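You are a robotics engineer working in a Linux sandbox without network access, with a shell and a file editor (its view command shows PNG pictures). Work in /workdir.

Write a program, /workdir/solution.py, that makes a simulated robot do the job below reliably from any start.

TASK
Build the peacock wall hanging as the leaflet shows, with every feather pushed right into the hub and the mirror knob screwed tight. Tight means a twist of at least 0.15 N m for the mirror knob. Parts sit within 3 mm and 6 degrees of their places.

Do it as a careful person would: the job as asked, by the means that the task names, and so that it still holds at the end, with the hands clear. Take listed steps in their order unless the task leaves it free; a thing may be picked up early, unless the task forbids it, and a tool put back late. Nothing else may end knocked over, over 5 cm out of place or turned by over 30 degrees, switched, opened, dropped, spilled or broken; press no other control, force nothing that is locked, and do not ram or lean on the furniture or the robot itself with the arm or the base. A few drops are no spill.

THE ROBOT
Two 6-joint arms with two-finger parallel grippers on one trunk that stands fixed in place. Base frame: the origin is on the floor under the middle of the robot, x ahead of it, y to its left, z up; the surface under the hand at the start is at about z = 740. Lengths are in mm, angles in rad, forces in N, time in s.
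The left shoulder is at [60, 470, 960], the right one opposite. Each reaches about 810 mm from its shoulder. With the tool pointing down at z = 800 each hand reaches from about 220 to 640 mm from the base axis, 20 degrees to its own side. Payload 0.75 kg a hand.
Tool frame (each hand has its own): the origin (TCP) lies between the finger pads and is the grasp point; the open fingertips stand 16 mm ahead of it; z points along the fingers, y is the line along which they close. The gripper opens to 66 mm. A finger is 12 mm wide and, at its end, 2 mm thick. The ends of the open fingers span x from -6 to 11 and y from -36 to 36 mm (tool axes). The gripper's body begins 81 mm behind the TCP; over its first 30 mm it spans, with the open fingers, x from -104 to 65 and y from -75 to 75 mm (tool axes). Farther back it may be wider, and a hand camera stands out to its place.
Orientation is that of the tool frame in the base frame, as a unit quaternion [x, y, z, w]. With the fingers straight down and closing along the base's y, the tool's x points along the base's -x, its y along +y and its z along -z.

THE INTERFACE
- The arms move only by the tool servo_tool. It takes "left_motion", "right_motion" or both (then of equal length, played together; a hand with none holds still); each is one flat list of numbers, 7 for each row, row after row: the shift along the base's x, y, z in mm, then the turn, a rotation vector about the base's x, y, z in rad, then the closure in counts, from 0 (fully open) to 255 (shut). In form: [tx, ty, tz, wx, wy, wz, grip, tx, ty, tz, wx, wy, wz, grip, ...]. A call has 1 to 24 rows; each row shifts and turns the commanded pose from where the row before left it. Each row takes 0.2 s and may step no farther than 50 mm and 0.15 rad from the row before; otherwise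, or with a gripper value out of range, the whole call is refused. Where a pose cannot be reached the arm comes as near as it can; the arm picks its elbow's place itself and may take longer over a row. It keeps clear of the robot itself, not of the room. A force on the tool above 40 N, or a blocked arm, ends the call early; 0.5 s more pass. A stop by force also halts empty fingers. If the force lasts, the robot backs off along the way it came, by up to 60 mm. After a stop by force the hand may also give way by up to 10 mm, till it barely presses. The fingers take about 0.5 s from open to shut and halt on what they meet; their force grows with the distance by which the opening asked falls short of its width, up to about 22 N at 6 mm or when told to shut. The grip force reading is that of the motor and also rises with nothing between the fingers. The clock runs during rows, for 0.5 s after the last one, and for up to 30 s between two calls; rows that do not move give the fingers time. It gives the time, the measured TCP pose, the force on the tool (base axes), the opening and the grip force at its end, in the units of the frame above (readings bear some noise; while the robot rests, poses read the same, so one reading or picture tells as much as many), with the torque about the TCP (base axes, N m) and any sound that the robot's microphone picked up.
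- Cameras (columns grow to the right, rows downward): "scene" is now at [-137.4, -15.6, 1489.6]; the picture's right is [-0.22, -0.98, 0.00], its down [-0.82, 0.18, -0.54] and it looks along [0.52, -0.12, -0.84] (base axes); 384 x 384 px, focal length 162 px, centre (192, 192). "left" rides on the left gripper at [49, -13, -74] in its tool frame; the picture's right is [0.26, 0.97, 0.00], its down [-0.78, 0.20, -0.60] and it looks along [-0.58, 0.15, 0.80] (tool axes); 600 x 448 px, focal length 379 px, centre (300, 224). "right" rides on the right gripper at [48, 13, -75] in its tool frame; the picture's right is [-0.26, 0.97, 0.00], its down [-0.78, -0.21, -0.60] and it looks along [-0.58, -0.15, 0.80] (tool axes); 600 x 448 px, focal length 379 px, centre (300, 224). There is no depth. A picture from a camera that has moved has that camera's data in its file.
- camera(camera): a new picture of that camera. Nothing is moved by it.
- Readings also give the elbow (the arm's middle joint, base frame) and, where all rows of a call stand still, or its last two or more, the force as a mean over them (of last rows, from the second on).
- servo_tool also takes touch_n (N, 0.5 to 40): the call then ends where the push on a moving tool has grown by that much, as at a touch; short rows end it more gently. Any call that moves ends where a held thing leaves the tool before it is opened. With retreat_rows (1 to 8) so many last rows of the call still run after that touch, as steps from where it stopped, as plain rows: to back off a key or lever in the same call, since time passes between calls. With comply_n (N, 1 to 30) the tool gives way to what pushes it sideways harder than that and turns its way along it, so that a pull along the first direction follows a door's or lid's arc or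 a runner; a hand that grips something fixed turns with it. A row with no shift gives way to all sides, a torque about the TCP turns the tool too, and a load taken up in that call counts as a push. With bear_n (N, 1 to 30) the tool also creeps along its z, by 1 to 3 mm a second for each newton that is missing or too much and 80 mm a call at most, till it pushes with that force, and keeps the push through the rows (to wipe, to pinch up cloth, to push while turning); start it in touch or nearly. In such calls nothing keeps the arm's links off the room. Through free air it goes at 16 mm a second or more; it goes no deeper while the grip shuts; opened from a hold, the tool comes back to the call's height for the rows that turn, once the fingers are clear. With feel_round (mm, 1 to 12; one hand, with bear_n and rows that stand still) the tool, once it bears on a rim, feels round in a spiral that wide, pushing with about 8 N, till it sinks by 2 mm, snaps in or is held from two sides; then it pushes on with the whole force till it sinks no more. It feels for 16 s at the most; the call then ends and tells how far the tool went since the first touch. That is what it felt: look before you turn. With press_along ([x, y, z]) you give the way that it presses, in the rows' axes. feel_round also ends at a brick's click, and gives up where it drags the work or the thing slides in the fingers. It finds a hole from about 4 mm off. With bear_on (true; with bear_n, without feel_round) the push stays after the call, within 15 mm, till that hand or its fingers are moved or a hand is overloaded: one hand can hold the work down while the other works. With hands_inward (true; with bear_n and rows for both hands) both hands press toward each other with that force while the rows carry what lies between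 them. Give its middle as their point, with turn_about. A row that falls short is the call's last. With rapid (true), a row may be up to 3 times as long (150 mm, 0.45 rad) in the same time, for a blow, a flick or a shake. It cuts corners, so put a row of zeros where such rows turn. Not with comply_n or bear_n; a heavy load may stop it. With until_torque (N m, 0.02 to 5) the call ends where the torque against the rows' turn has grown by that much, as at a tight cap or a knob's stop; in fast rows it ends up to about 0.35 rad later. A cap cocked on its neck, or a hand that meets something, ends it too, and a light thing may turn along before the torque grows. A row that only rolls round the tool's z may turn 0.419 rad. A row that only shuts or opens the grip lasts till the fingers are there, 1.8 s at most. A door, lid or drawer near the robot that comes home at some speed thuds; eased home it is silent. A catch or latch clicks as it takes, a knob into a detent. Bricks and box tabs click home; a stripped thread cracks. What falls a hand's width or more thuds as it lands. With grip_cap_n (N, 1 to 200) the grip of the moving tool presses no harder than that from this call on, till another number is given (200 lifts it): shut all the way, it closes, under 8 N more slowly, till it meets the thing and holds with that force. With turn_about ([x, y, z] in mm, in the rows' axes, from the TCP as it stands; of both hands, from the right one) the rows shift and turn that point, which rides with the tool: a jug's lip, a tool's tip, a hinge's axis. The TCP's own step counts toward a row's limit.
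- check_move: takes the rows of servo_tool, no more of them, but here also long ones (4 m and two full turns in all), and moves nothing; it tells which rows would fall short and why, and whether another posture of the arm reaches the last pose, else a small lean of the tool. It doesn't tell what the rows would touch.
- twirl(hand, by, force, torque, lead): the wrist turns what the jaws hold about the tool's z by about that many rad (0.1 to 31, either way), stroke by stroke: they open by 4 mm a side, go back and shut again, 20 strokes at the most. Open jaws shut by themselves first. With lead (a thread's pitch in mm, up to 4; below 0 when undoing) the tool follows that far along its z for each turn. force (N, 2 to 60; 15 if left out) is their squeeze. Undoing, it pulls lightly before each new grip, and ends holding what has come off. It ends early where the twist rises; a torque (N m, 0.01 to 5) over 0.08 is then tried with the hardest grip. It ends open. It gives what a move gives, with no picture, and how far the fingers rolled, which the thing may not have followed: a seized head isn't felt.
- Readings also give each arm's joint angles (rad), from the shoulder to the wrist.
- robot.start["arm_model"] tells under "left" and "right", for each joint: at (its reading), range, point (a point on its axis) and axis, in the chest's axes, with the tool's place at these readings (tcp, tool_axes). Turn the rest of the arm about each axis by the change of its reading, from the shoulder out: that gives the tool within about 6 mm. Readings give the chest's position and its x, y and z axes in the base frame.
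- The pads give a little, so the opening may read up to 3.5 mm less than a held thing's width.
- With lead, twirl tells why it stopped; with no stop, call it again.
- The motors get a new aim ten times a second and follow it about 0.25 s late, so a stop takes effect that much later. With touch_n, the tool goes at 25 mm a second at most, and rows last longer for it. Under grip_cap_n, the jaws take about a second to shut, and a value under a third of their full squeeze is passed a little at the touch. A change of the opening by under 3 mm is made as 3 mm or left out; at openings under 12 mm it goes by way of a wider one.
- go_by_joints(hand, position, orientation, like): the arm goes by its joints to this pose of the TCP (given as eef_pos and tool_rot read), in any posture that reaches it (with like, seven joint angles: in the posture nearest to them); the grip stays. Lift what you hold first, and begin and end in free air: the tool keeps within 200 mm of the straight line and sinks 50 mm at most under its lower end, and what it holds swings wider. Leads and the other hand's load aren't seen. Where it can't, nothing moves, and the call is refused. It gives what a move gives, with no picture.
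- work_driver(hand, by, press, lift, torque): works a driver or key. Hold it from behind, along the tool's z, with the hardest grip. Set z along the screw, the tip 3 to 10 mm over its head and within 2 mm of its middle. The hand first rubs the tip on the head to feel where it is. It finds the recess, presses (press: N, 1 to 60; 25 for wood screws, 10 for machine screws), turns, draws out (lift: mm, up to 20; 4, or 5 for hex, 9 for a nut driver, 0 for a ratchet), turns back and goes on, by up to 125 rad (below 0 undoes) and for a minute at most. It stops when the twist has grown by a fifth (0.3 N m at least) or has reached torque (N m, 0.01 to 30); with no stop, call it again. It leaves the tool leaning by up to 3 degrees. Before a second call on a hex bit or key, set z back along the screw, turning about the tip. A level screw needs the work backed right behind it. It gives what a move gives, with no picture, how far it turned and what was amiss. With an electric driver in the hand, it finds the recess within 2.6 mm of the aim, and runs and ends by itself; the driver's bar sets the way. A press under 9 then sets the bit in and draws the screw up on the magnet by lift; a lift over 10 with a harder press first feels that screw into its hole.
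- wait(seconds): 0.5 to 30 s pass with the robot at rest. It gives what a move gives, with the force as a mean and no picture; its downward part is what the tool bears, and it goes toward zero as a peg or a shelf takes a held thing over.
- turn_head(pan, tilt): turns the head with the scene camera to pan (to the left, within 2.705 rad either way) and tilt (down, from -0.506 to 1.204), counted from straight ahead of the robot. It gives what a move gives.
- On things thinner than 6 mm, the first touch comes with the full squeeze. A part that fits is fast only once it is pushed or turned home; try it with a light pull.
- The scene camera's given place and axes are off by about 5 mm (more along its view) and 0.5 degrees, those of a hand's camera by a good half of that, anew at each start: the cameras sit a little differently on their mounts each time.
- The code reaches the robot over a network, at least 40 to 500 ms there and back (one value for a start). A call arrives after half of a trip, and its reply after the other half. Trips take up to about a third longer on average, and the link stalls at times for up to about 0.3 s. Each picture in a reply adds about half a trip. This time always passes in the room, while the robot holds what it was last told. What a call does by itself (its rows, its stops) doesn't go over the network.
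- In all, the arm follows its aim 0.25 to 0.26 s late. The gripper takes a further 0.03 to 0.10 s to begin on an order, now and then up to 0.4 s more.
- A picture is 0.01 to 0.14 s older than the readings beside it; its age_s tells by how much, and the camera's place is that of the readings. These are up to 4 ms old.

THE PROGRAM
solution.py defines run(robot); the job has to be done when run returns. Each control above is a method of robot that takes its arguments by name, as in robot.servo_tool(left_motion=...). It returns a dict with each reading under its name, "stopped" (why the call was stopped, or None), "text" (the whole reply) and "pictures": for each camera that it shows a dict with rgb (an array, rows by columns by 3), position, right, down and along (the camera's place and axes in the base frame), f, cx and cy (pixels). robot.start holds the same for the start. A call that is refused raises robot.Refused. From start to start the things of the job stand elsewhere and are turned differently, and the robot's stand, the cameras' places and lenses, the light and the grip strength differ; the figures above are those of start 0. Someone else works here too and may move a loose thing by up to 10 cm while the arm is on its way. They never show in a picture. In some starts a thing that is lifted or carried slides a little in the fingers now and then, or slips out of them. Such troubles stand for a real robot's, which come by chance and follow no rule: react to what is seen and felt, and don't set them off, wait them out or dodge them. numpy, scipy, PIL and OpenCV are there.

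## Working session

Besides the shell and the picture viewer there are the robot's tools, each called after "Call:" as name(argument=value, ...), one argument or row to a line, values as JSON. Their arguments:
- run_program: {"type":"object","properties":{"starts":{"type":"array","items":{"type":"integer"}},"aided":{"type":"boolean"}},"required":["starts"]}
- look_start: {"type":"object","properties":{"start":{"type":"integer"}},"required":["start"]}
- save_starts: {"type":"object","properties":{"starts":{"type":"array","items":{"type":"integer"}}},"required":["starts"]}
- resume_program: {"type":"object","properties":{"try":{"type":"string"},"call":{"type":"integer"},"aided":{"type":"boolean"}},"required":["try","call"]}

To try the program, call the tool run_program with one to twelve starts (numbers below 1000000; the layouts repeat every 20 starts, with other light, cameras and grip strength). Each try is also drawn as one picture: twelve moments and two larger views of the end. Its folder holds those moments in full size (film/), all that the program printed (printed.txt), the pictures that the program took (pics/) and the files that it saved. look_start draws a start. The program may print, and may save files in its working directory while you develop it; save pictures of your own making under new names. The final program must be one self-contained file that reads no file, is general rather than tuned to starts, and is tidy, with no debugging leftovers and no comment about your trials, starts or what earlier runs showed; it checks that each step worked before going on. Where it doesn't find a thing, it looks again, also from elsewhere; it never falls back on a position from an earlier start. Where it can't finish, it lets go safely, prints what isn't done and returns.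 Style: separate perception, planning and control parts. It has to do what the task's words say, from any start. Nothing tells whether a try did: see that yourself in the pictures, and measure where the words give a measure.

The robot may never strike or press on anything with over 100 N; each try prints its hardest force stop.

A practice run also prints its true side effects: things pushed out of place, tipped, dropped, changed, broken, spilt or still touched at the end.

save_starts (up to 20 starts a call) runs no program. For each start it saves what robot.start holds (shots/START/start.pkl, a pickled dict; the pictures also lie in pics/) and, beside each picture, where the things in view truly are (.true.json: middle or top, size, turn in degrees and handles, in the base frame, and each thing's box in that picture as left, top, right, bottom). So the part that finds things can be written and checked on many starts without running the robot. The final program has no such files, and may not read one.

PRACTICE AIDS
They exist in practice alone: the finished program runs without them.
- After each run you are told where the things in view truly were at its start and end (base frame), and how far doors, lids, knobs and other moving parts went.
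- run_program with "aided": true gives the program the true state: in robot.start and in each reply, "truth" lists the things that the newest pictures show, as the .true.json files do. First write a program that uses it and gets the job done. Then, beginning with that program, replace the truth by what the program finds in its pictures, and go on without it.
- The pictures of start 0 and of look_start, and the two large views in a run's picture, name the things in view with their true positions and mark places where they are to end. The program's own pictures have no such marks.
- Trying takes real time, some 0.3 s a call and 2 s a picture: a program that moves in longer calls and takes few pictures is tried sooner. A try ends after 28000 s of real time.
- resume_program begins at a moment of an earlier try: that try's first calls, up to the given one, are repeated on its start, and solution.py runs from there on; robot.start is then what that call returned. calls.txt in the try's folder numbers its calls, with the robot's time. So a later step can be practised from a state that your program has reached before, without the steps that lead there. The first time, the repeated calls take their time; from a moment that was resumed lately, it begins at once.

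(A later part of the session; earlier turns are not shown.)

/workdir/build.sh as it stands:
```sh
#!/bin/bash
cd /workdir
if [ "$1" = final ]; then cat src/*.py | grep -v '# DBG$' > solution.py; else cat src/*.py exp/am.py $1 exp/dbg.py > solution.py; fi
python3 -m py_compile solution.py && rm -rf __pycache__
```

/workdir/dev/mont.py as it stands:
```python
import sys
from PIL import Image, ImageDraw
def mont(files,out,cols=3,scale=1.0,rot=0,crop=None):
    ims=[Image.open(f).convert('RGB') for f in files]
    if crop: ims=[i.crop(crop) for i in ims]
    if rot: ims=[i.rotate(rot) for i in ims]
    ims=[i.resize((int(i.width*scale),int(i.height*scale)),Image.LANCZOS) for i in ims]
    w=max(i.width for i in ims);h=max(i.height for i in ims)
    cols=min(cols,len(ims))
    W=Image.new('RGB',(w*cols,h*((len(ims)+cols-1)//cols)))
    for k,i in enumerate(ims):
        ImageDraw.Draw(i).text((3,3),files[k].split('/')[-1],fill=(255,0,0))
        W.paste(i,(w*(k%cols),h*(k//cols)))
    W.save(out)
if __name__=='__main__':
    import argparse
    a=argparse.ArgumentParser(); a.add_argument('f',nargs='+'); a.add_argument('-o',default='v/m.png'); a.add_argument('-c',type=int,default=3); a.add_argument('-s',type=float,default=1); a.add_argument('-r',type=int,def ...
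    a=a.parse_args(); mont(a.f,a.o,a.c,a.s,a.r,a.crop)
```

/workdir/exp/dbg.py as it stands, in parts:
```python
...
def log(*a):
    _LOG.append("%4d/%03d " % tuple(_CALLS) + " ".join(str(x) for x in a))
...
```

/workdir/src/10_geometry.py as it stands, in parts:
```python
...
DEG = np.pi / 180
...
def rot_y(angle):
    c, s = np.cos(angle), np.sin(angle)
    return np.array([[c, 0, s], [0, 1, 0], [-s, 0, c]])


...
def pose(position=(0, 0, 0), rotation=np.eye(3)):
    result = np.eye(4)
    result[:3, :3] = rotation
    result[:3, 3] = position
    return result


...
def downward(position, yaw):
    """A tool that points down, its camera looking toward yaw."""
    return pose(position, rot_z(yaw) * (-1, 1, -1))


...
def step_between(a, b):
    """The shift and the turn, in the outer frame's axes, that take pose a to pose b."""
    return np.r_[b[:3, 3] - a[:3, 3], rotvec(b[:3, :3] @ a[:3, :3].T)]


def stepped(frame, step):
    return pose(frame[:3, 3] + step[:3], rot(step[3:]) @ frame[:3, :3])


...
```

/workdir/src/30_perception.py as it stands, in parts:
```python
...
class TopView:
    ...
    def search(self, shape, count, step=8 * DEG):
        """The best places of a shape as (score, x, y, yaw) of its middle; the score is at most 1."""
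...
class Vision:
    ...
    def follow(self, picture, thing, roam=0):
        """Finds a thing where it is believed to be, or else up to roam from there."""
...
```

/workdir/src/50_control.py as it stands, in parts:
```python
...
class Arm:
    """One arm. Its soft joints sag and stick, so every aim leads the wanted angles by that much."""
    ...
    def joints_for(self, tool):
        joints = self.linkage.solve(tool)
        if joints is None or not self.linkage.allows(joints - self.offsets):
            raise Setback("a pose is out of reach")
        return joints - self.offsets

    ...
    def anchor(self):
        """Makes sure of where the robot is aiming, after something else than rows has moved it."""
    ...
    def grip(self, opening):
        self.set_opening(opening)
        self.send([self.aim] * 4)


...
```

Call:
resume_program(
  try="019_start0",
  call=246,
  aided=true,
)

```text
start 0: the program ran to its end; ended at 418 s after 6 calls; force stops 0; side effects: none; picture: runs/020_start0/film.png
truly, at the start (base frame, mm): peacock board middle [408.0, -76.0, 766.0], turned 9.0 degrees; long feather middle [252.0, 247.0, 750.0], turned -91.0 degrees; short feather middle [286.0, -267.0, 750.0], turned 167.0 degrees; long feather middle [310.0, 247.0, 750.0], turned -91.0 degrees; short feather middle [300.0, -322.0, 750.0], turned 0.0 degrees; long feather middle [368.0, 246.0, 750.0], turned -91.0 degrees; short feather middle [300.0, -378.0, 750.0], turned 0.0 degrees; long feather middle [426.0, 245.0, 750.0], turned -91.0 degrees; short feather middle [300.0, -434.0, 750.0], turned 0.0 degrees; long feather middle [645.0, 282.0, 745.0], turned -51.0 degrees; peacock wing middle [411.0, -301.0, 750.0], turned -90.0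 degrees; peacock wing middle [499.0, -303.0, 750.0], turned -90.0 degrees; peacock body middle [477.0, -417.0, 750.0], turned -90.0 degrees; mirror knob middle [374.0, -416.0, 752.0], turned -90.0 degrees; long feather tray middle [368.0, 246.0, 746.0], turned -91.0 degrees; peacock piece tray middle [400.0, -350.0, 746.0], turned -90.0 degrees
truly, at the end (base frame, mm): peacock board middle [344.0, -73.0, 766.0], turned 8.0 degrees; long feather middle [338.0, -34.0, 755.0], turned 98.0 degrees; long feather middle [309.0, 235.0, 750.0], turned -94.0 degrees; long feather middle [287.0, -61.0, 755.0], turned 138.0 degrees; long feather middle [426.0, 245.0, 750.0], turned -91.0 degrees; peacock wing middle [411.0, -301.0, 750.0], turned -90.0 degrees; peacock wing middle [499.0, -303.0, 750.0], turned -90.0 degrees; peacock body middle [477.0, -417.0, 750.0], turned -90.0 degrees; mirror knob middle [374.0, -416.0, 752.0], turned -90.0 degrees; long feather tray middle [368.0, 246.0, 746.0], turned -91.0 degrees; peacock piece tray middle [400.0, -350.0, 746.0], turned -90.0 degrees; peacock leaflet middle [691.0, 2.0, 873.0], turned -90.0 degrees
   1/000 PRINT 28.6 17.1
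   2/000 PRINT stopped in row 9 (left hand): the held thing left the tool; the commanded pose is now the measured one
   2/000 PRINT 24.0 841.6519535305677
   5/001 PRINT 24.0
{} moves 0 [6, 2] real 7 cpu 0
```

```bash
cd /workdir && python3 dev/mont.py $(ls runs/020_start0/pics/*left.png | tail -2) -c 2 -s .6; ls runs/020_start0/pics | tail -5
```

```text
289_left.json
289_left.png
292_left.json
292_left.png
```

View /workdir/v/m.png

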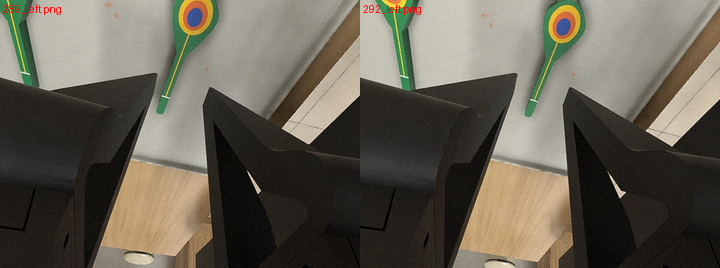

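```bash
cd /workdir && cat > exp/l.py <<'E'
def run(robot):
    import re
    a=Arm(robot,'right'); a.anchor(); a.follow([a.joints_for(downward((330,-150,900),0.9))]); out=[]
    for op in (66,24):
      a.grip(op)
      for z in (756,790,830):
        line='%d z%d:'%(op,z)
        for yaw,lean in ((0,0),(60,0),(90,0),(135,0),(180,0),(-90,0),(0,20),(0,-20),(180,20),(180,-20),(90,20)):
            T=downward((300,-100,z),yaw*DEG); T=pose(T[:3,3],rot_y(-lean*DEG)@T[:3,:3])
            mid=stepped(a.command,step_between(a.command,T)/2)
            rows=[[*step_between(a.command,mid),a.closure],[*step_between(mid,T),a.closure]]+[[-7,0,0,0,0,0,a.closure]]*22
            r=robot.check_move(right_motion=np.ravel(rows).tolist()); m=re.search(r'row (\d+)',r['text'])
            line+=' %s'%(300-7*(int(m[1])-3) if m else 'ok')
        log('PRINT',line)
    log(r['text'])
E
./build.sh exp/l.py
```

```text
(no output)
```

Call:
run_program(
  starts=[0],
  aided=true,
)

```text
start 0: the program ran to its end; ended at 16 s after 70 calls; force stops 0; side effects: none; picture: runs/021_start0/film.png
truly, at the start (base frame, mm): peacock board middle [408.0, -76.0, 766.0], turned 9.0 degrees; long feather middle [252.0, 247.0, 750.0], turned -91.0 degrees; short feather middle [286.0, -267.0, 750.0], turned 167.0 degrees; long feather middle [310.0, 247.0, 750.0], turned -91.0 degrees; short feather middle [300.0, -322.0, 750.0], turned 0.0 degrees; long feather middle [368.0, 246.0, 750.0], turned -91.0 degrees; short feather middle [300.0, -378.0, 750.0], turned 0.0 degrees; long feather middle [426.0, 245.0, 750.0], turned -91.0 degrees; short feather middle [300.0, -434.0, 750.0], turned 0.0 degrees; long feather middle [645.0, 282.0, 745.0], turned -51.0 degrees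; peacock wing middle [411.0, -301.0, 750.0], turned -90.0 degrees; peacock wing middle [499.0, -303.0, 750.0], turned -90.0 degrees; peacock body middle [477.0, -417.0, 750.0], turned -90.0 degrees; mirror knob middle [374.0, -416.0, 752.0], turned -90.0 degrees; long feather tray middle [368.0, 246.0, 746.0], turned -91.0 degrees; peacock piece tray middle [400.0, -350.0, 746.0], turned -90.0 degrees
truly, at the end (base frame, mm): peacock board middle [408.0, -76.0, 766.0], turned 9.0 degrees; long feather middle [252.0, 247.0, 750.0], turned -91.0 degrees; long feather middle [310.0, 247.0, 750.0], turned -91.0 degrees; long feather middle [368.0, 246.0, 750.0], turned -91.0 degrees; short feather middle [300.0, -378.0, 750.0], turned 0.0 degrees; long feather middle [426.0, 245.0, 750.0], turned -91.0 degrees; short feather middle [300.0, -434.0, 750.0], turned 0.0 degrees; long feather middle [645.0, 282.0, 745.0], turned -51.0 degrees; peacock wing middle [411.0, -301.0, 750.0], turned -90.0 degrees; peacock wing middle [499.0, -303.0, 750.0], turned -90.0 degrees; peacock body middle [477.0, -417.0, 750.0], turned -90.0 degrees; peacock piece tray middle [400.0, -350.0, 746.0], turned -90.0 degrees; long feather tray middle [368.0, 246.0, 746.0], turned -91.0 degrees; peacock leaflet middle [691.0, 2.0, 873.0], turned -90.0 degrees
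  14/000 PRINT 66 z756: 237 251 251 244 209 251 265 188 307 188 279
  25/000 PRINT 66 z790: 202 244 237 237 202 237 223 195 223 188 272
  36/000 PRINT 66 z830: 188 223 223 216 188 223 195 195 195 188 237
  48/000 PRINT 24 z756: 237 251 251 244 209 251 265 188 307 188 279
  59/000 PRINT 24 z790: 202 223 216 223 202 216 223 195 223 188 272
  70/000 PRINT 24 z830: 188 202 202 202 188 202 195 195 195 188 209
{} moves 0 [70, 0] real 17 cpu 0
```

```bash
cd /workdir && ls && wc -l src/* && cat build.sh && cat src/10_geometry.py src/20_models.py
```

```text
build.sh
dev
exp
pics
runs
shots
solution.py
src
start0
v
  174 src/10_geometry.py
  345 src/20_models.py
  517 src/30_perception.py
  321 src/40_planning.py
  344 src/50_control.py
  204 src/60_job.py
 1905 total
#!/bin/bash
cd /workdir
if [ "$1" = final ]; then cat src/*.py | grep -v '# DBG$' > solution.py; else cat src/*.py exp/am.py $1 exp/dbg.py > solution.py; fi
python3 -m py_compile solution.py && rm -rf __pycache__
"""Builds the peacock wall hanging: nine feathers, two wings, the body and the mirror knob.

Parts of this file: geometry, models of the things, perception, planning, control, the job.
Lengths are in mm, angles in rad, forces in N. A pose is a 4 x 4 matrix.
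"""
from copy import copy
from functools import cache, cached_property
from itertools import product

import cv2
import numpy as np
from scipy import fft
from scipy.optimize import linear_sum_assignment
from scipy.spatial.transform import Rotation

# ======================================================================================
# Geometry
# ======================================================================================

UP = np.array([0.0, 0.0, 1.0])
DEG = np.pi / 180


def rot(vector):
    return cv2.Rodrigues(np.asarray(vector, float))[0]


def rot_x(angle):
    c, s = np.cos(angle), np.sin(angle)
    return np.array([[1, 0, 0], [0, c, -s], [0, s, c]])


def rot_y(angle):
    c, s = np.cos(angle), np.sin(angle)
    return np.array([[c, 0, s], [0, 1, 0], [-s, 0, c]])


def rot_z(angle):
    c, s = np.cos(angle), np.sin(angle)
    return np.array([[c, -s, 0], [s, c, 0], [0, 0, 1]])


def rotvec(matrix):
    return Rotation.from_matrix(matrix[:3, :3]).as_rotvec()


def pose(position=(0, 0, 0), rotation=np.eye(3)):
    result = np.eye(4)
    result[:3, :3] = rotation
    result[:3, 3] = position
    return result


def flat(x, y, z=0.0, yaw=0.0):
    return pose((x, y, z), rot_z(yaw))


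def downward(position, yaw):
    """A tool that points down, its camera looking toward yaw."""
    return pose(position, rot_z(yaw) * (-1, 1, -1))


def inverse(frame):
    return pose(-frame[:3, 3] @ frame[:3, :3], frame[:3, :3].T)


def apply(frame, points):
    return np.asarray(points, float) @ frame[:3, :3].T + frame[:3, 3]


def shifted(frame, by):
    return pose(frame[:3, 3] + by, frame[:3, :3])


def raised(frame, by):
    return shifted(frame, UP * by)


def step_between(a, b):
    """The shift and the turn, in the outer frame's axes, that take pose a to pose b."""
    return np.r_[b[:3, 3] - a[:3, 3], rotvec(b[:3, :3] @ a[:3, :3].T)]


def stepped(frame, step):
    return pose(frame[:3, 3] + step[:3], rot(step[3:]) @ frame[:3, :3])


def yaw_of(frame):
    return np.arctan2(frame[1, 0] - frame[0, 1], frame[0, 0] + frame[1, 1])


def wrap(angle):
    return (angle + np.pi) % (2 * np.pi) - np.pi


def heading(angle):
    return np.array([np.cos(angle), np.sin(angle), 0.0])


def norm(vector):
    return float(np.linalg.norm(vector))


def nearest_rotation(matrix):
    u, _, vt = np.linalg.svd(matrix)
    return u @ vt


def derivative(function, at):
    value = function(at)
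    return np.stack([(function(at + 1e-5 * unit) - value) / 1e-5 for unit in np.eye(len(at))], 1)


def joints_of(seven):
    """The six real joints out of the seven that the readings list."""
    return np.asarray(seven, float)[[0, 1, 3, 4, 5, 6]]


class Linkage:
    """Kinematics of one arm: waist, shoulder, elbow and a spherical wrist."""

    def __init__(self, start, side):
        model = start["arm_model"][side]
        points, at = joints_of(model["point"]), joints_of(model["at"])
        self.sense = np.sign(model["axis"][0][2])
        self.limits = joints_of(model["range"])
        self.shoulder = np.asarray(start["chest position"]) + points[1]
        self.upper = (points[2] - points[1]) @ rot_z(self.sense * at[0]) @ rot_y(at[1]) * [1, 0, 1]
        self.forearm = norm(points[4] - points[2])
        self.hand = norm(model["tcp"] - points[4])

    def polar(self, point):
        """The bearing and the level distance of a point from the shoulder."""
        x, y = (point - self.shoulder)[:2]
        return np.arctan2(y, x), np.hypot(x, y)

    def allows(self, q, margin=0.0):
        return np.all(q > self.limits[:, 0] + margin) and np.all(q < self.limits[:, 1] - margin)

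    def chain(self, q):
        """The tool's pose, and the places and axes of the joints."""
        waist = rot_z(self.sense * q[0])
        elbow = self.shoulder + waist @ rot_y(q[1]) @ self.upper
        forearm = waist @ rot_y(q[1] + q[2])
        wrist = elbow + forearm[:, 2] * self.forearm
        rolled = forearm @ rot_z(self.sense * q[3])
        tool = rolled @ rot_y(q[4]) @ rot_z(self.sense * q[5])
        places = np.array([self.shoulder, self.shoulder, elbow, wrist, wrist, wrist])
        axes = np.array([UP * self.sense, waist[:, 1], waist[:, 1], forearm[:, 2] * self.sense,
                         rolled[:, 1], tool[:, 2] * self.sense])
        return pose(wrist + tool[:, 2] * self.hand, tool), places, axes

    def forward(self, q):
        return self.chain(q)[0]

    def jacobian(self, q):
        tool, places, axes = self.chain(q)
        return np.vstack([np.cross(axes, tool[:3, 3] - places).T, axes.T])

    def solve(self, tool):
        """The elbow-up joint angles for a tool pose, or None if it is too far."""
        x, y, z = tool[:3, 3] - tool[:3, 2] * self.hand - self.shoulder
        a, b, crank = norm(self.upper), self.forearm, np.arctan2(self.upper[0], self.upper[2])
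        cosine = (x * x + y * y + z * z - a * a - b * b) / (2 * a * b)
        if abs(cosine) > 1:
            return None
        bend, bearing = np.arccos(cosine), np.arctan2(y, x)
        lift = np.arctan2(np.hypot(x, y), z) - np.arctan2(b * np.sin(bend), a + b * cosine)
        m = (rot_z(bearing) @ rot_y(lift + bend)).T @ tool[:3, :3]
        return np.array([self.sense * bearing, lift - crank, bend + crank,
                         self.sense * np.arctan2(m[1, 2], m[0, 2]), np.arccos(np.clip(m[2, 2], -1, 1)),
                         self.sense * np.arctan2(m[2, 1], -m[2, 0])])


# ======================================================================================
# Models of the things
# ======================================================================================

COLOURS = dict(
    cream=(225, 212, 178), gold=(192, 152, 60), green=(52, 122, 68), teal=(46, 130, 131),
    purple=(110, 65, 130), pink=(208, 80, 115), yellow=(230, 184, 44), dot=(120, 100, 65),
    dark=(45, 20, 12), grey=(170, 170, 170), orange=(218, 102, 44), blue=(52, 72, 156),
    white=(230, 230, 225), black=(45, 45, 45), mirror=(125, 118, 112), wood=(185, 145, 105),
    straw=(181, 161, 105))

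TABLE_Z = 740.0
STAND_FRONT = 178.0
STAND_TOP = 825.0
TRAY_HALF = np.array([155.0, 125.0])
TRAY_FLOOR = 5.0
TRAY_HEIGHT = 12.0
LEAFLET_HALF_WIDTH = 210.0
LEAFLET_LEAN = 0.3
BOARD_THICKNESS = 10.0
PART_THICKNESS = 10.0
HUB_RADIUS = 51.7
HUB_HEIGHT = 14.6
SLOT_END = 32.0
KNOB_RADIUS = 13.5
KNOB_HEIGHT = 14.0
STUD = np.array([0.0, -12.0])
STUD_TOP = 43.0
DOWEL = np.array([0.0, 22.0])
DOWEL_TOP = 33.0
WING_PEGS = np.array([[22.0, -6.0], [26.0, -26.0]])
PEG_TOP = 23.6

LONG_FEATHER = dict(
    half=[(0, 2.9), (3.1, 3.5), (61.2, 3.5), (70.3, 8.1), (82.2, 13.1), (87.1, 14.6), (91.3, 15.2),
          (95.1, 14.2), (100, 10.8), (104.5, 5.8), (106, 2.2)],
    colour="green", quill=75,
    eye=[("yellow", 90.1, 12.9, 10.8), ("orange", 89.7, 9.2, 7.7), ("blue", 88.6, 6.0, 4.9)])
SHORT_FEATHER = dict(
    half=[(0, 2.6), (2.8, 3.4), (29, 3.4), (37.6, 7.4), (45.1, 10.5), (49.2, 11.7), (52.7, 12),
          (55.7, 11), (59.1, 8.3), (62.6, 4.3), (64, 1.4)],
    colour="teal", quill=39,
    eye=[("yellow", 51.1, 10.5, 8.7), ("pink", 50.7, 7.5, 6.3), ("blue", 49.6, 4.7, 3.8)])
FEATHER_MARK = 20.55
WING_OUTLINE = [
    (5.5, -5.4), (5.6, -12.7), (7, -19.1), (10, -25.9), (13.8, -30.8), (18.4, -33.8), (24.4, -35.9),
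    (33.3, -38.1), (39.1, -39.8), (48.1, -43.5), (53.4, -45), (56.4, -44.6), (57.5, -41.9),
    (56.5, -35.8), (54.2, -27.5), (49.7, -15.7), (45.2, -6.7), (39.5, 1.5), (33.7, 6.6), (28, 9.4),
    (21.2, 11), (15.5, 10.4), (10.8, 7.2), (7, 1.9)]
WING_STROKES = [
    [(30.3, -1.1), (36.9, -7.7), (43.1, -13.9)], [(32.5, -10.2), (40.4, -16.6), (45.7, -21.9)],
    [(34.4, -19.2), (43.3, -24.8), (48, -29.8)], [(36.5, -28.3), (46.3, -33.2), (50.8, -38)]]
BODY_OUTLINE = [
    (-0.2, -42), (4.3, -40.7), (10.1, -36.1), (15.6, -29.3), (18.4, -22.6), (20.1, -14.1), (19.5, -5.3),
    (17, 3.3), (13.7, 10.8), (9.4, 18.2), (9.2, 28.1), (7.9, 35.6), (4.8, 46.9), (5.3, 49.9),
    (9.3, 54.5), (21.5, 56.8), (22.2, 58.8), (10.6, 63), (7.6, 68.2), (2, 71), (-4.2, 70.3),
    (-9.3, 66.1), (-11, 60.6), (-10, 55.5), (-10.9, 45.3), (-9.2, 38), (-6.8, 28.8), (-6.8, 21.5),
    (-12.5, 12.8), (-16.5, 4.4), (-19.4, -5), (-20, -13.6), (-18.6, -21.8), (-15.1, -29.9),
    (-10, -36.3), (-4.7, -40.5)]
BODY_DOTS = [(2.3, -37.7), (6.3, -34.9), (9.7, -31.4), (12.5, -27.4), (14.5, -22.9), (15.8, -18.2),
             (16.4, -13.4), (16.3, -8.5), (15.4, -3.6), (14, 1), (12.2, 5.6), (10.1, 10)]


def ellipse(centre, a, b=None, start=0, end=360, count=24):
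    angles = np.linspace(start, end, count, endpoint=end - start < 360) * DEG
    return np.c_[a * np.cos(angles), (b or a) * np.sin(angles)] + centre


def rectangle(a, b):
    return np.array([(a, -b), (a, b), (-a, b), (-a, -b)], float)


def slot_angle(slot):
    return (10 + 20 * slot) * DEG


class Prism:
    """An upright solid, kept as a map of the distance from its outline."""
    CELL = 0.5
    BORDER = 24

    def __init__(self, outline, bottom, top):
        self.outline, self.bottom, self.top = np.asarray(outline, float), bottom, top
        self.corner = self.outline.min(0) - self.BORDER
        size = np.ceil((np.ptp(self.outline, axis=0) + 2 * self.BORDER) / self.CELL).astype(int)
        inside = np.zeros(size[::-1], np.uint8)
        corners = np.round(((self.outline - self.corner) / self.CELL - 0.5) * 16).astype(np.int32)
        cv2.fillPoly(inside, [corners], 1, shift=4)
        self.map = self.CELL * (cv2.distanceTransform(1 - inside, cv2.DIST_L2, 5)
                                - cv2.distanceTransform(inside, cv2.DIST_L2, 5))

    def distance(self, points):
        """How far points lie outside of the outline, seen from above; below 0 inside."""
        cells = np.clip((points[..., :2] - self.corner) / self.CELL, 0, np.array(self.map.shape[::-1]) - 1)
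        cells = cells.astype(int)
        return self.map[cells[..., 1], cells[..., 0]]


class Shape:
    """What a thing looks like: samples of its edges, coloured patches and solids."""
    EDGE = np.dtype([("point", float, 3), ("tangent", float, 3), ("contrast", float, 3),
                     ("width", float), ("wall", float)])

    def __init__(self, name, ground="grey"):
        self.name, self.ground = name, ground
        self.edges = np.zeros(0, self.EDGE)
        self.patches = []
        self.solids = []
        self.outline, self.middle, self.round = None, np.zeros(3), False

    def add_edges(self, points, tangents, left, right, width=0.0, wall=0.0):
        """Steps from the colour left to right, or with a width, lines of right on left."""
        edges = np.zeros(len(points), self.EDGE)
        edges["point"], edges["width"], edges["wall"] = points, width, wall
        edges["tangent"] = tangents / np.linalg.norm(tangents, axis=-1, keepdims=True)
        edges["contrast"] = np.log(np.add(COLOURS[right], 12.0) / np.add(COLOURS[left], 12.0))
        self.edges = np.r_[self.edges, edges]

    def add_path(self, corners, z, left, right, closed=False, step=2.5, **style):
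        corners = np.c_[corners, np.full(len(corners), z)]
        for a, b in list(zip(corners, np.roll(corners, -1, 0)))[:None if closed else -1]:
            count = max(1, round(norm(b - a) / step))
            self.add_edges(a + np.outer((np.arange(count) + 0.5) / count, b - a), b - a, left, right, **style)

    def add_oval(self, centre, a, b, z, inner, outer, count=16, **style):
        ring = ellipse((0, 0), a, b, count=count)
        tangents = np.c_[-ring[:, 1] * a / b, ring[:, 0] * b / a, np.zeros(count)]
        self.add_edges(np.c_[ring + centre, np.full(count, z)], tangents, inner, outer, **style)
        self.add_patch(ellipse(centre, a, b), z, inner)

    def add_dots(self, centres, z, ground, colour, width):
        for tangent in np.eye(3)[:2]:
            self.add_edges(np.c_[centres, np.full(len(centres), z)], tangent, ground, colour, width=width)

    def add_patch(self, outline, z, colour):
        self.patches.append((colour, np.c_[outline, np.full(len(outline), z)]))

    def add_solid(self, outline, bottom, top):
        if not self.solids:
            self.outline = np.array(outline, float)
            self.middle = np.r_[(self.outline.min(0) + self.outline.max(0)) / 2, top]
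        self.solids.append((Prism(outline, bottom, top), np.eye(4)))

    def add_slab(self, outline, colour, ground="grey"):
        self.add_path(outline, PART_THICKNESS, colour, ground, closed=True, wall=PART_THICKNESS)
        self.add_patch(outline, PART_THICKNESS, colour)
        self.add_solid(outline, 0, PART_THICKNESS)

    @cached_property
    def rim(self):
        """Points all round the outline, at the level of the origin."""
        ends = zip(self.outline, np.roll(self.outline, -1, 0))
        points = np.vstack([np.linspace(a, b, 1 + int(norm(b - a) / 10), endpoint=False) for a, b in ends])
        return np.c_[points, np.zeros(len(points))]

    def joined(self, other, at):
        """This shape with another one fixed to it."""
        result = copy(self)
        edges = other.edges.copy()
        edges["point"], edges["tangent"] = apply(at, edges["point"]), edges["tangent"] @ at[:3, :3].T
        result.edges = np.r_[self.edges, edges]
        result.patches = self.patches + [(colour, apply(at, outline)) for colour, outline in other.patches]
        result.solids = self.solids + [(prism, at @ frame) for prism, frame in other.solids]
        return result


def feather_shape(name, half, colour, quill, eye):
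    """Its origin lies under the stem's tip, and x runs to the head."""
    shape, z, half = Shape(name), PART_THICKNESS, np.array(half, float)
    shape.add_slab(np.r_[half * [1, -1], half[::-1]], colour)
    shape.add_path([(FEATHER_MARK, -3), (FEATHER_MARK, 3)], z, colour, "white", step=2, width=1.2)
    shape.add_path([(23, 0), (quill, 0)], z, colour, "yellow", width=1.0)
    for inner, x, a, b in eye:
        shape.add_oval((x, 0), a, b, z, inner, colour, count=20)
        colour = inner
    return shape


def wing_shape(name, side):
    """Its frame is that of the board when it sits in its place."""
    shape, z, mirror = Shape(name), PART_THICKNESS, np.array([side, 1])
    shape.add_slab((WING_OUTLINE * mirror)[::side], "orange", "straw")
    for stroke in WING_STROKES:
        shape.add_path(stroke * mirror, z, "orange", "yellow", width=1.3)
        shape.add_patch(np.r_[np.add(stroke, 0.4), np.add(stroke, -0.4)[::-1]] * mirror, z, "yellow")
    for peg in WING_PEGS:
        shape.add_oval(peg * mirror, 3.2, 3.2, z, "dark", "orange", count=12)
    return shape


def body_shape():
    """Its frame is that of the board when it sits in its place."""
    shape, z = Shape("body"), PART_THICKNESS
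    shape.add_slab(BODY_OUTLINE, "blue")
    for pin in (STUD, DOWEL):
        shape.add_oval(pin, 3.1, 3.1, z, "dark", "blue", count=12)
    shape.add_oval((2.1, 62.1), 3.5, 3.5, z, "white", "blue", count=10)
    shape.add_path([(-7.5, 38.2), (6.9, 40.1)], z, "blue", "yellow", width=2.0)
    shape.add_path([(11.5, 54.6), (11.5, 63.1)], z, "blue", "yellow")
    shape.add_patch([(11.5, 55), (22, 57), (22, 59), (11.5, 62.6)], z, "yellow")
    shape.add_dots(np.r_[BODY_DOTS, np.multiply(BODY_DOTS, [-1, 1])], z, "blue", "teal", 1.8)
    return shape


def knob_shape():
    shape = Shape("knob")
    shape.round = True
    shape.add_solid(ellipse((0, 0), KNOB_RADIUS), 0, KNOB_HEIGHT)
    shape.add_oval((0, 0), 12.9, 12.9, KNOB_HEIGHT, "gold", "grey", count=36, wall=KNOB_HEIGHT)
    shape.add_oval((0, 0), 9.5, 9.5, KNOB_HEIGHT, "mirror", "gold", count=48)
    return shape


def board_shape():
    """Its origin is the hub's centre on the board's face, and y runs up the middle of the fan."""
    shape = Shape("board", "wood")
    edge = np.r_[ellipse((0, 0), 148, end=180, count=61), [(-148, -50), (-140, -58), (140, -58), (148, -50)]]
    shape.add_solid(edge, -BOARD_THICKNESS, 0)
    shape.add_patch(edge, 0, "cream")
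    border = np.r_[[(144.15, -48)], ellipse((0, 0), 144.2, end=180, count=91), [(-144.15, -48)]]
    for line in (border, [(-135, -54.33), (135, -54.33)]):
        shape.add_path(line, 0, "cream", "purple", step=5, width=2.5)
    for side in (1, -1):
        shape.add_patch(ellipse((111.8 * side, -25.9), 16), 0, "pink")
        shape.add_oval((111.8 * side, -25.9), 4.85, 4.85, 0, "yellow", "cream", count=10)
    hub = np.r_[ellipse((0, 0), HUB_RADIUS, end=180, count=46), [(-35.8, -39.8), (35.8, -39.8)]]
    shape.add_solid(hub, 0, HUB_HEIGHT)
    shape.add_patch(hub, HUB_HEIGHT, "gold")
    shape.add_path(hub[:46], HUB_HEIGHT, "gold", "cream", step=3.5, wall=np.nan)
    shape.add_path(np.roll(hub, -45, 0)[:4], HUB_HEIGHT, "gold", "cream", step=3.5, wall=np.nan)
    for slot in range(9):
        axes, colour = rot_z(slot_angle(slot))[:2, :2].T, "teal" if slot % 2 else "green"
        for line in ([(37.5, -3.43), (50, -3.43)], [(50, 3.43), (37.5, 3.43)], [(36.05, 2.4), (36.05, -2.4)]):
            shape.add_path(line @ axes, HUB_HEIGHT, colour, "gold", step=2)
        shape.add_patch([(36, -3.4), (51.5, -3.4), (51.5, 3.4), (36, 3.4)] @ axes, HUB_HEIGHT, colour)
        shape.add_dots([(57, 0), (63, 0), (69, 0), (75, 0)] @ axes, 0, "cream", "dot", 1.5)
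    pins = [(STUD, STUD_TOP), (DOWEL, DOWEL_TOP)]
    for centre, top in pins + [(peg * [side, 1], PEG_TOP) for peg in WING_PEGS for side in (1, -1)]:
        shape.add_solid(ellipse(centre, 3), HUB_HEIGHT, top)
    return shape


def tray_shape():
    shape, outer, inner = Shape("tray"), rectangle(*TRAY_HALF), rectangle(*TRAY_HALF - 5)
    shape.add_solid(outer, 0, TRAY_FLOOR)
    shape.add_solid(np.r_[outer, outer[:1], inner[:1], inner[::-1]], TRAY_FLOOR, TRAY_HEIGHT)
    shape.add_path(outer, TRAY_HEIGHT, "grey", "wood", closed=True, step=5, wall=TRAY_HEIGHT)
    return shape


def leaflet_shape():
    """A flight of steps round the leaning sheet. Its origin is the middle of its foot, and x runs back."""
    shape = Shape("leaflet")
    for step in range(6):
        outline = rectangle(100, LEAFLET_HALF_WIDTH) + (100 + step * 50 * LEAFLET_LEAN, 0)
        shape.add_solid(outline, 50 * step, 50 * step + 50)
    return shape


def stand_shape():
    shape = Shape("stand")
    shape.add_solid(rectangle(150, 700) + (STAND_FRONT - 150, 0), 0, STAND_TOP)
    return shape


def fingertip_shape(opening):
    """The outlines of both fingers' ends as a hand camera sees them, in the tool frame."""
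    shape = Shape("fingers")
    lines = [((12.25, 10.1, -4), (8.1, 2.1, 15.75), np.linspace(0, 0.9, 10)),
             ((8.1, 0, 15.75), (-1.55, -0.15, 15.5), np.linspace(0.15, 0.85, 8)),
             ((-1.55, -0.15, 15.5), (-8.5, 1.76, -4), np.linspace(0.1, 1.2, 10))]
    for side in (1, -1):
        for a, b, shares in lines:
            a, b = (np.add(end, (0, opening / 2 + 0.08, 0)) * (1, side, 1) for end in (a, b))
            shape.add_edges(a + np.outer(shares, b - a), (b - a) * side, "black", "grey")
    return shape


def finger_corners(opening, side, length=80.0):
    """The corners of one finger's hull up to so far behind its tip, in the tool frame."""
    tip = np.array([(8.1, 0, 15.75), (8.1, 2.1, 15.75), (-1.6, 2.1, 15.5), (-1.6, 0, 15.5)])
    taper = np.array([(0.21, 0, -1), (0.21, 0.41, -1), (-0.36, 0.41, -1), (-0.36, 0.09, -1)])
    return (np.r_[tip, tip + taper * length] + (0, opening / 2, 0)) * (1, side, 1)


@cache
def hand_points(opening):
    """Points all over the fingers, the gripper's body and its camera, in the tool frame."""
    points = [(x, y, z) for x in np.linspace(-104, 75, 6) for y in np.linspace(-75, 75, 5) for z in (-81, -150)]
    for side in (1, -1):
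        for length in (0, 3, 6, 9, 14, 20, 30, 45, 62, 80):
            corners = finger_corners(opening, side, length)[4:]
            points += [*corners, *(corners + np.roll(corners, 1, 0)) / 2]
    return np.array(points)


FINGERTIP = np.array([3.3, 0.0, 15.7])
SHAPES = {shape.name: shape for shape in (
    board_shape(), tray_shape(), leaflet_shape(), stand_shape(),
    feather_shape("short feather", **SHORT_FEATHER), feather_shape("long feather", **LONG_FEATHER),
    wing_shape("right wing", 1), wing_shape("left wing", -1), body_shape(), knob_shape())}


class Seat:
    """Where a part belongs, in the board's frame. A part without pins slides in along its -x.

    gates are the distances from home at which the part meets the slot's mouth or a pin's top.
    """

    def __init__(self, name, place, pin_tops=()):
        self.shape, self.place, self.slides = SHAPES[name], place, not pin_tops
        self.entry = np.array([1.0, 0, 0]) if self.slides else UP
        self.gates = [HUB_RADIUS - SLOT_END] if self.slides else [top - place[2, 3] for top in pin_tops]

    def before(self, distance, height=0.0, dip=0.0):
        """The place that lies this far back on the way in, lifted and with the tip dipped."""
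        return self.place @ pose(self.entry * distance + UP * height, rot_y(-dip))

    def miss(self, place):
        """How far a part is from home: back along the way in, beside it, and turned."""
        change = inverse(self.place) @ place
        point = np.zeros(3) if self.slides else self.shape.middle
        shift = apply(change, point) - point
        back = shift @ self.entry
        return back, norm(shift - back * self.entry), 0.0 if self.shape.round else norm(rotvec(change))

    def has_taken(self, place, gate=0):
        """Whether a part is past a gate."""
        back, beside, turn = self.miss(place)
        return -4 < back < self.gates[gate] - 2 and beside < 4 and turn < 0.25


def feather_seats(name, slots):
    return [Seat(name, flat(0, 0, 0, slot_angle(slot)) @ flat(SLOT_END, 0)) for slot in slots]


LEAFLET_STEPS = {
    "the short feathers": feather_seats("short feather", (1, 3, 5, 7)),
    "the long feathers": feather_seats("long feather", (0, 2, 4, 6, 8)),
    "the wings": [Seat(name, flat(0, 0, HUB_HEIGHT), [PEG_TOP]) for name in ("right wing", "left wing")],
    "the body": [Seat("body", flat(0, 0, HUB_HEIGHT + PART_THICKNESS), [STUD_TOP, DOWEL_TOP])],
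    "the mirror knob": [Seat("knob", flat(*STUD, HUB_HEIGHT + 2 * PART_THICKNESS), [STUD_TOP])]}
SEATS = [seat for seats in LEAFLET_STEPS.values() for seat in seats]
```

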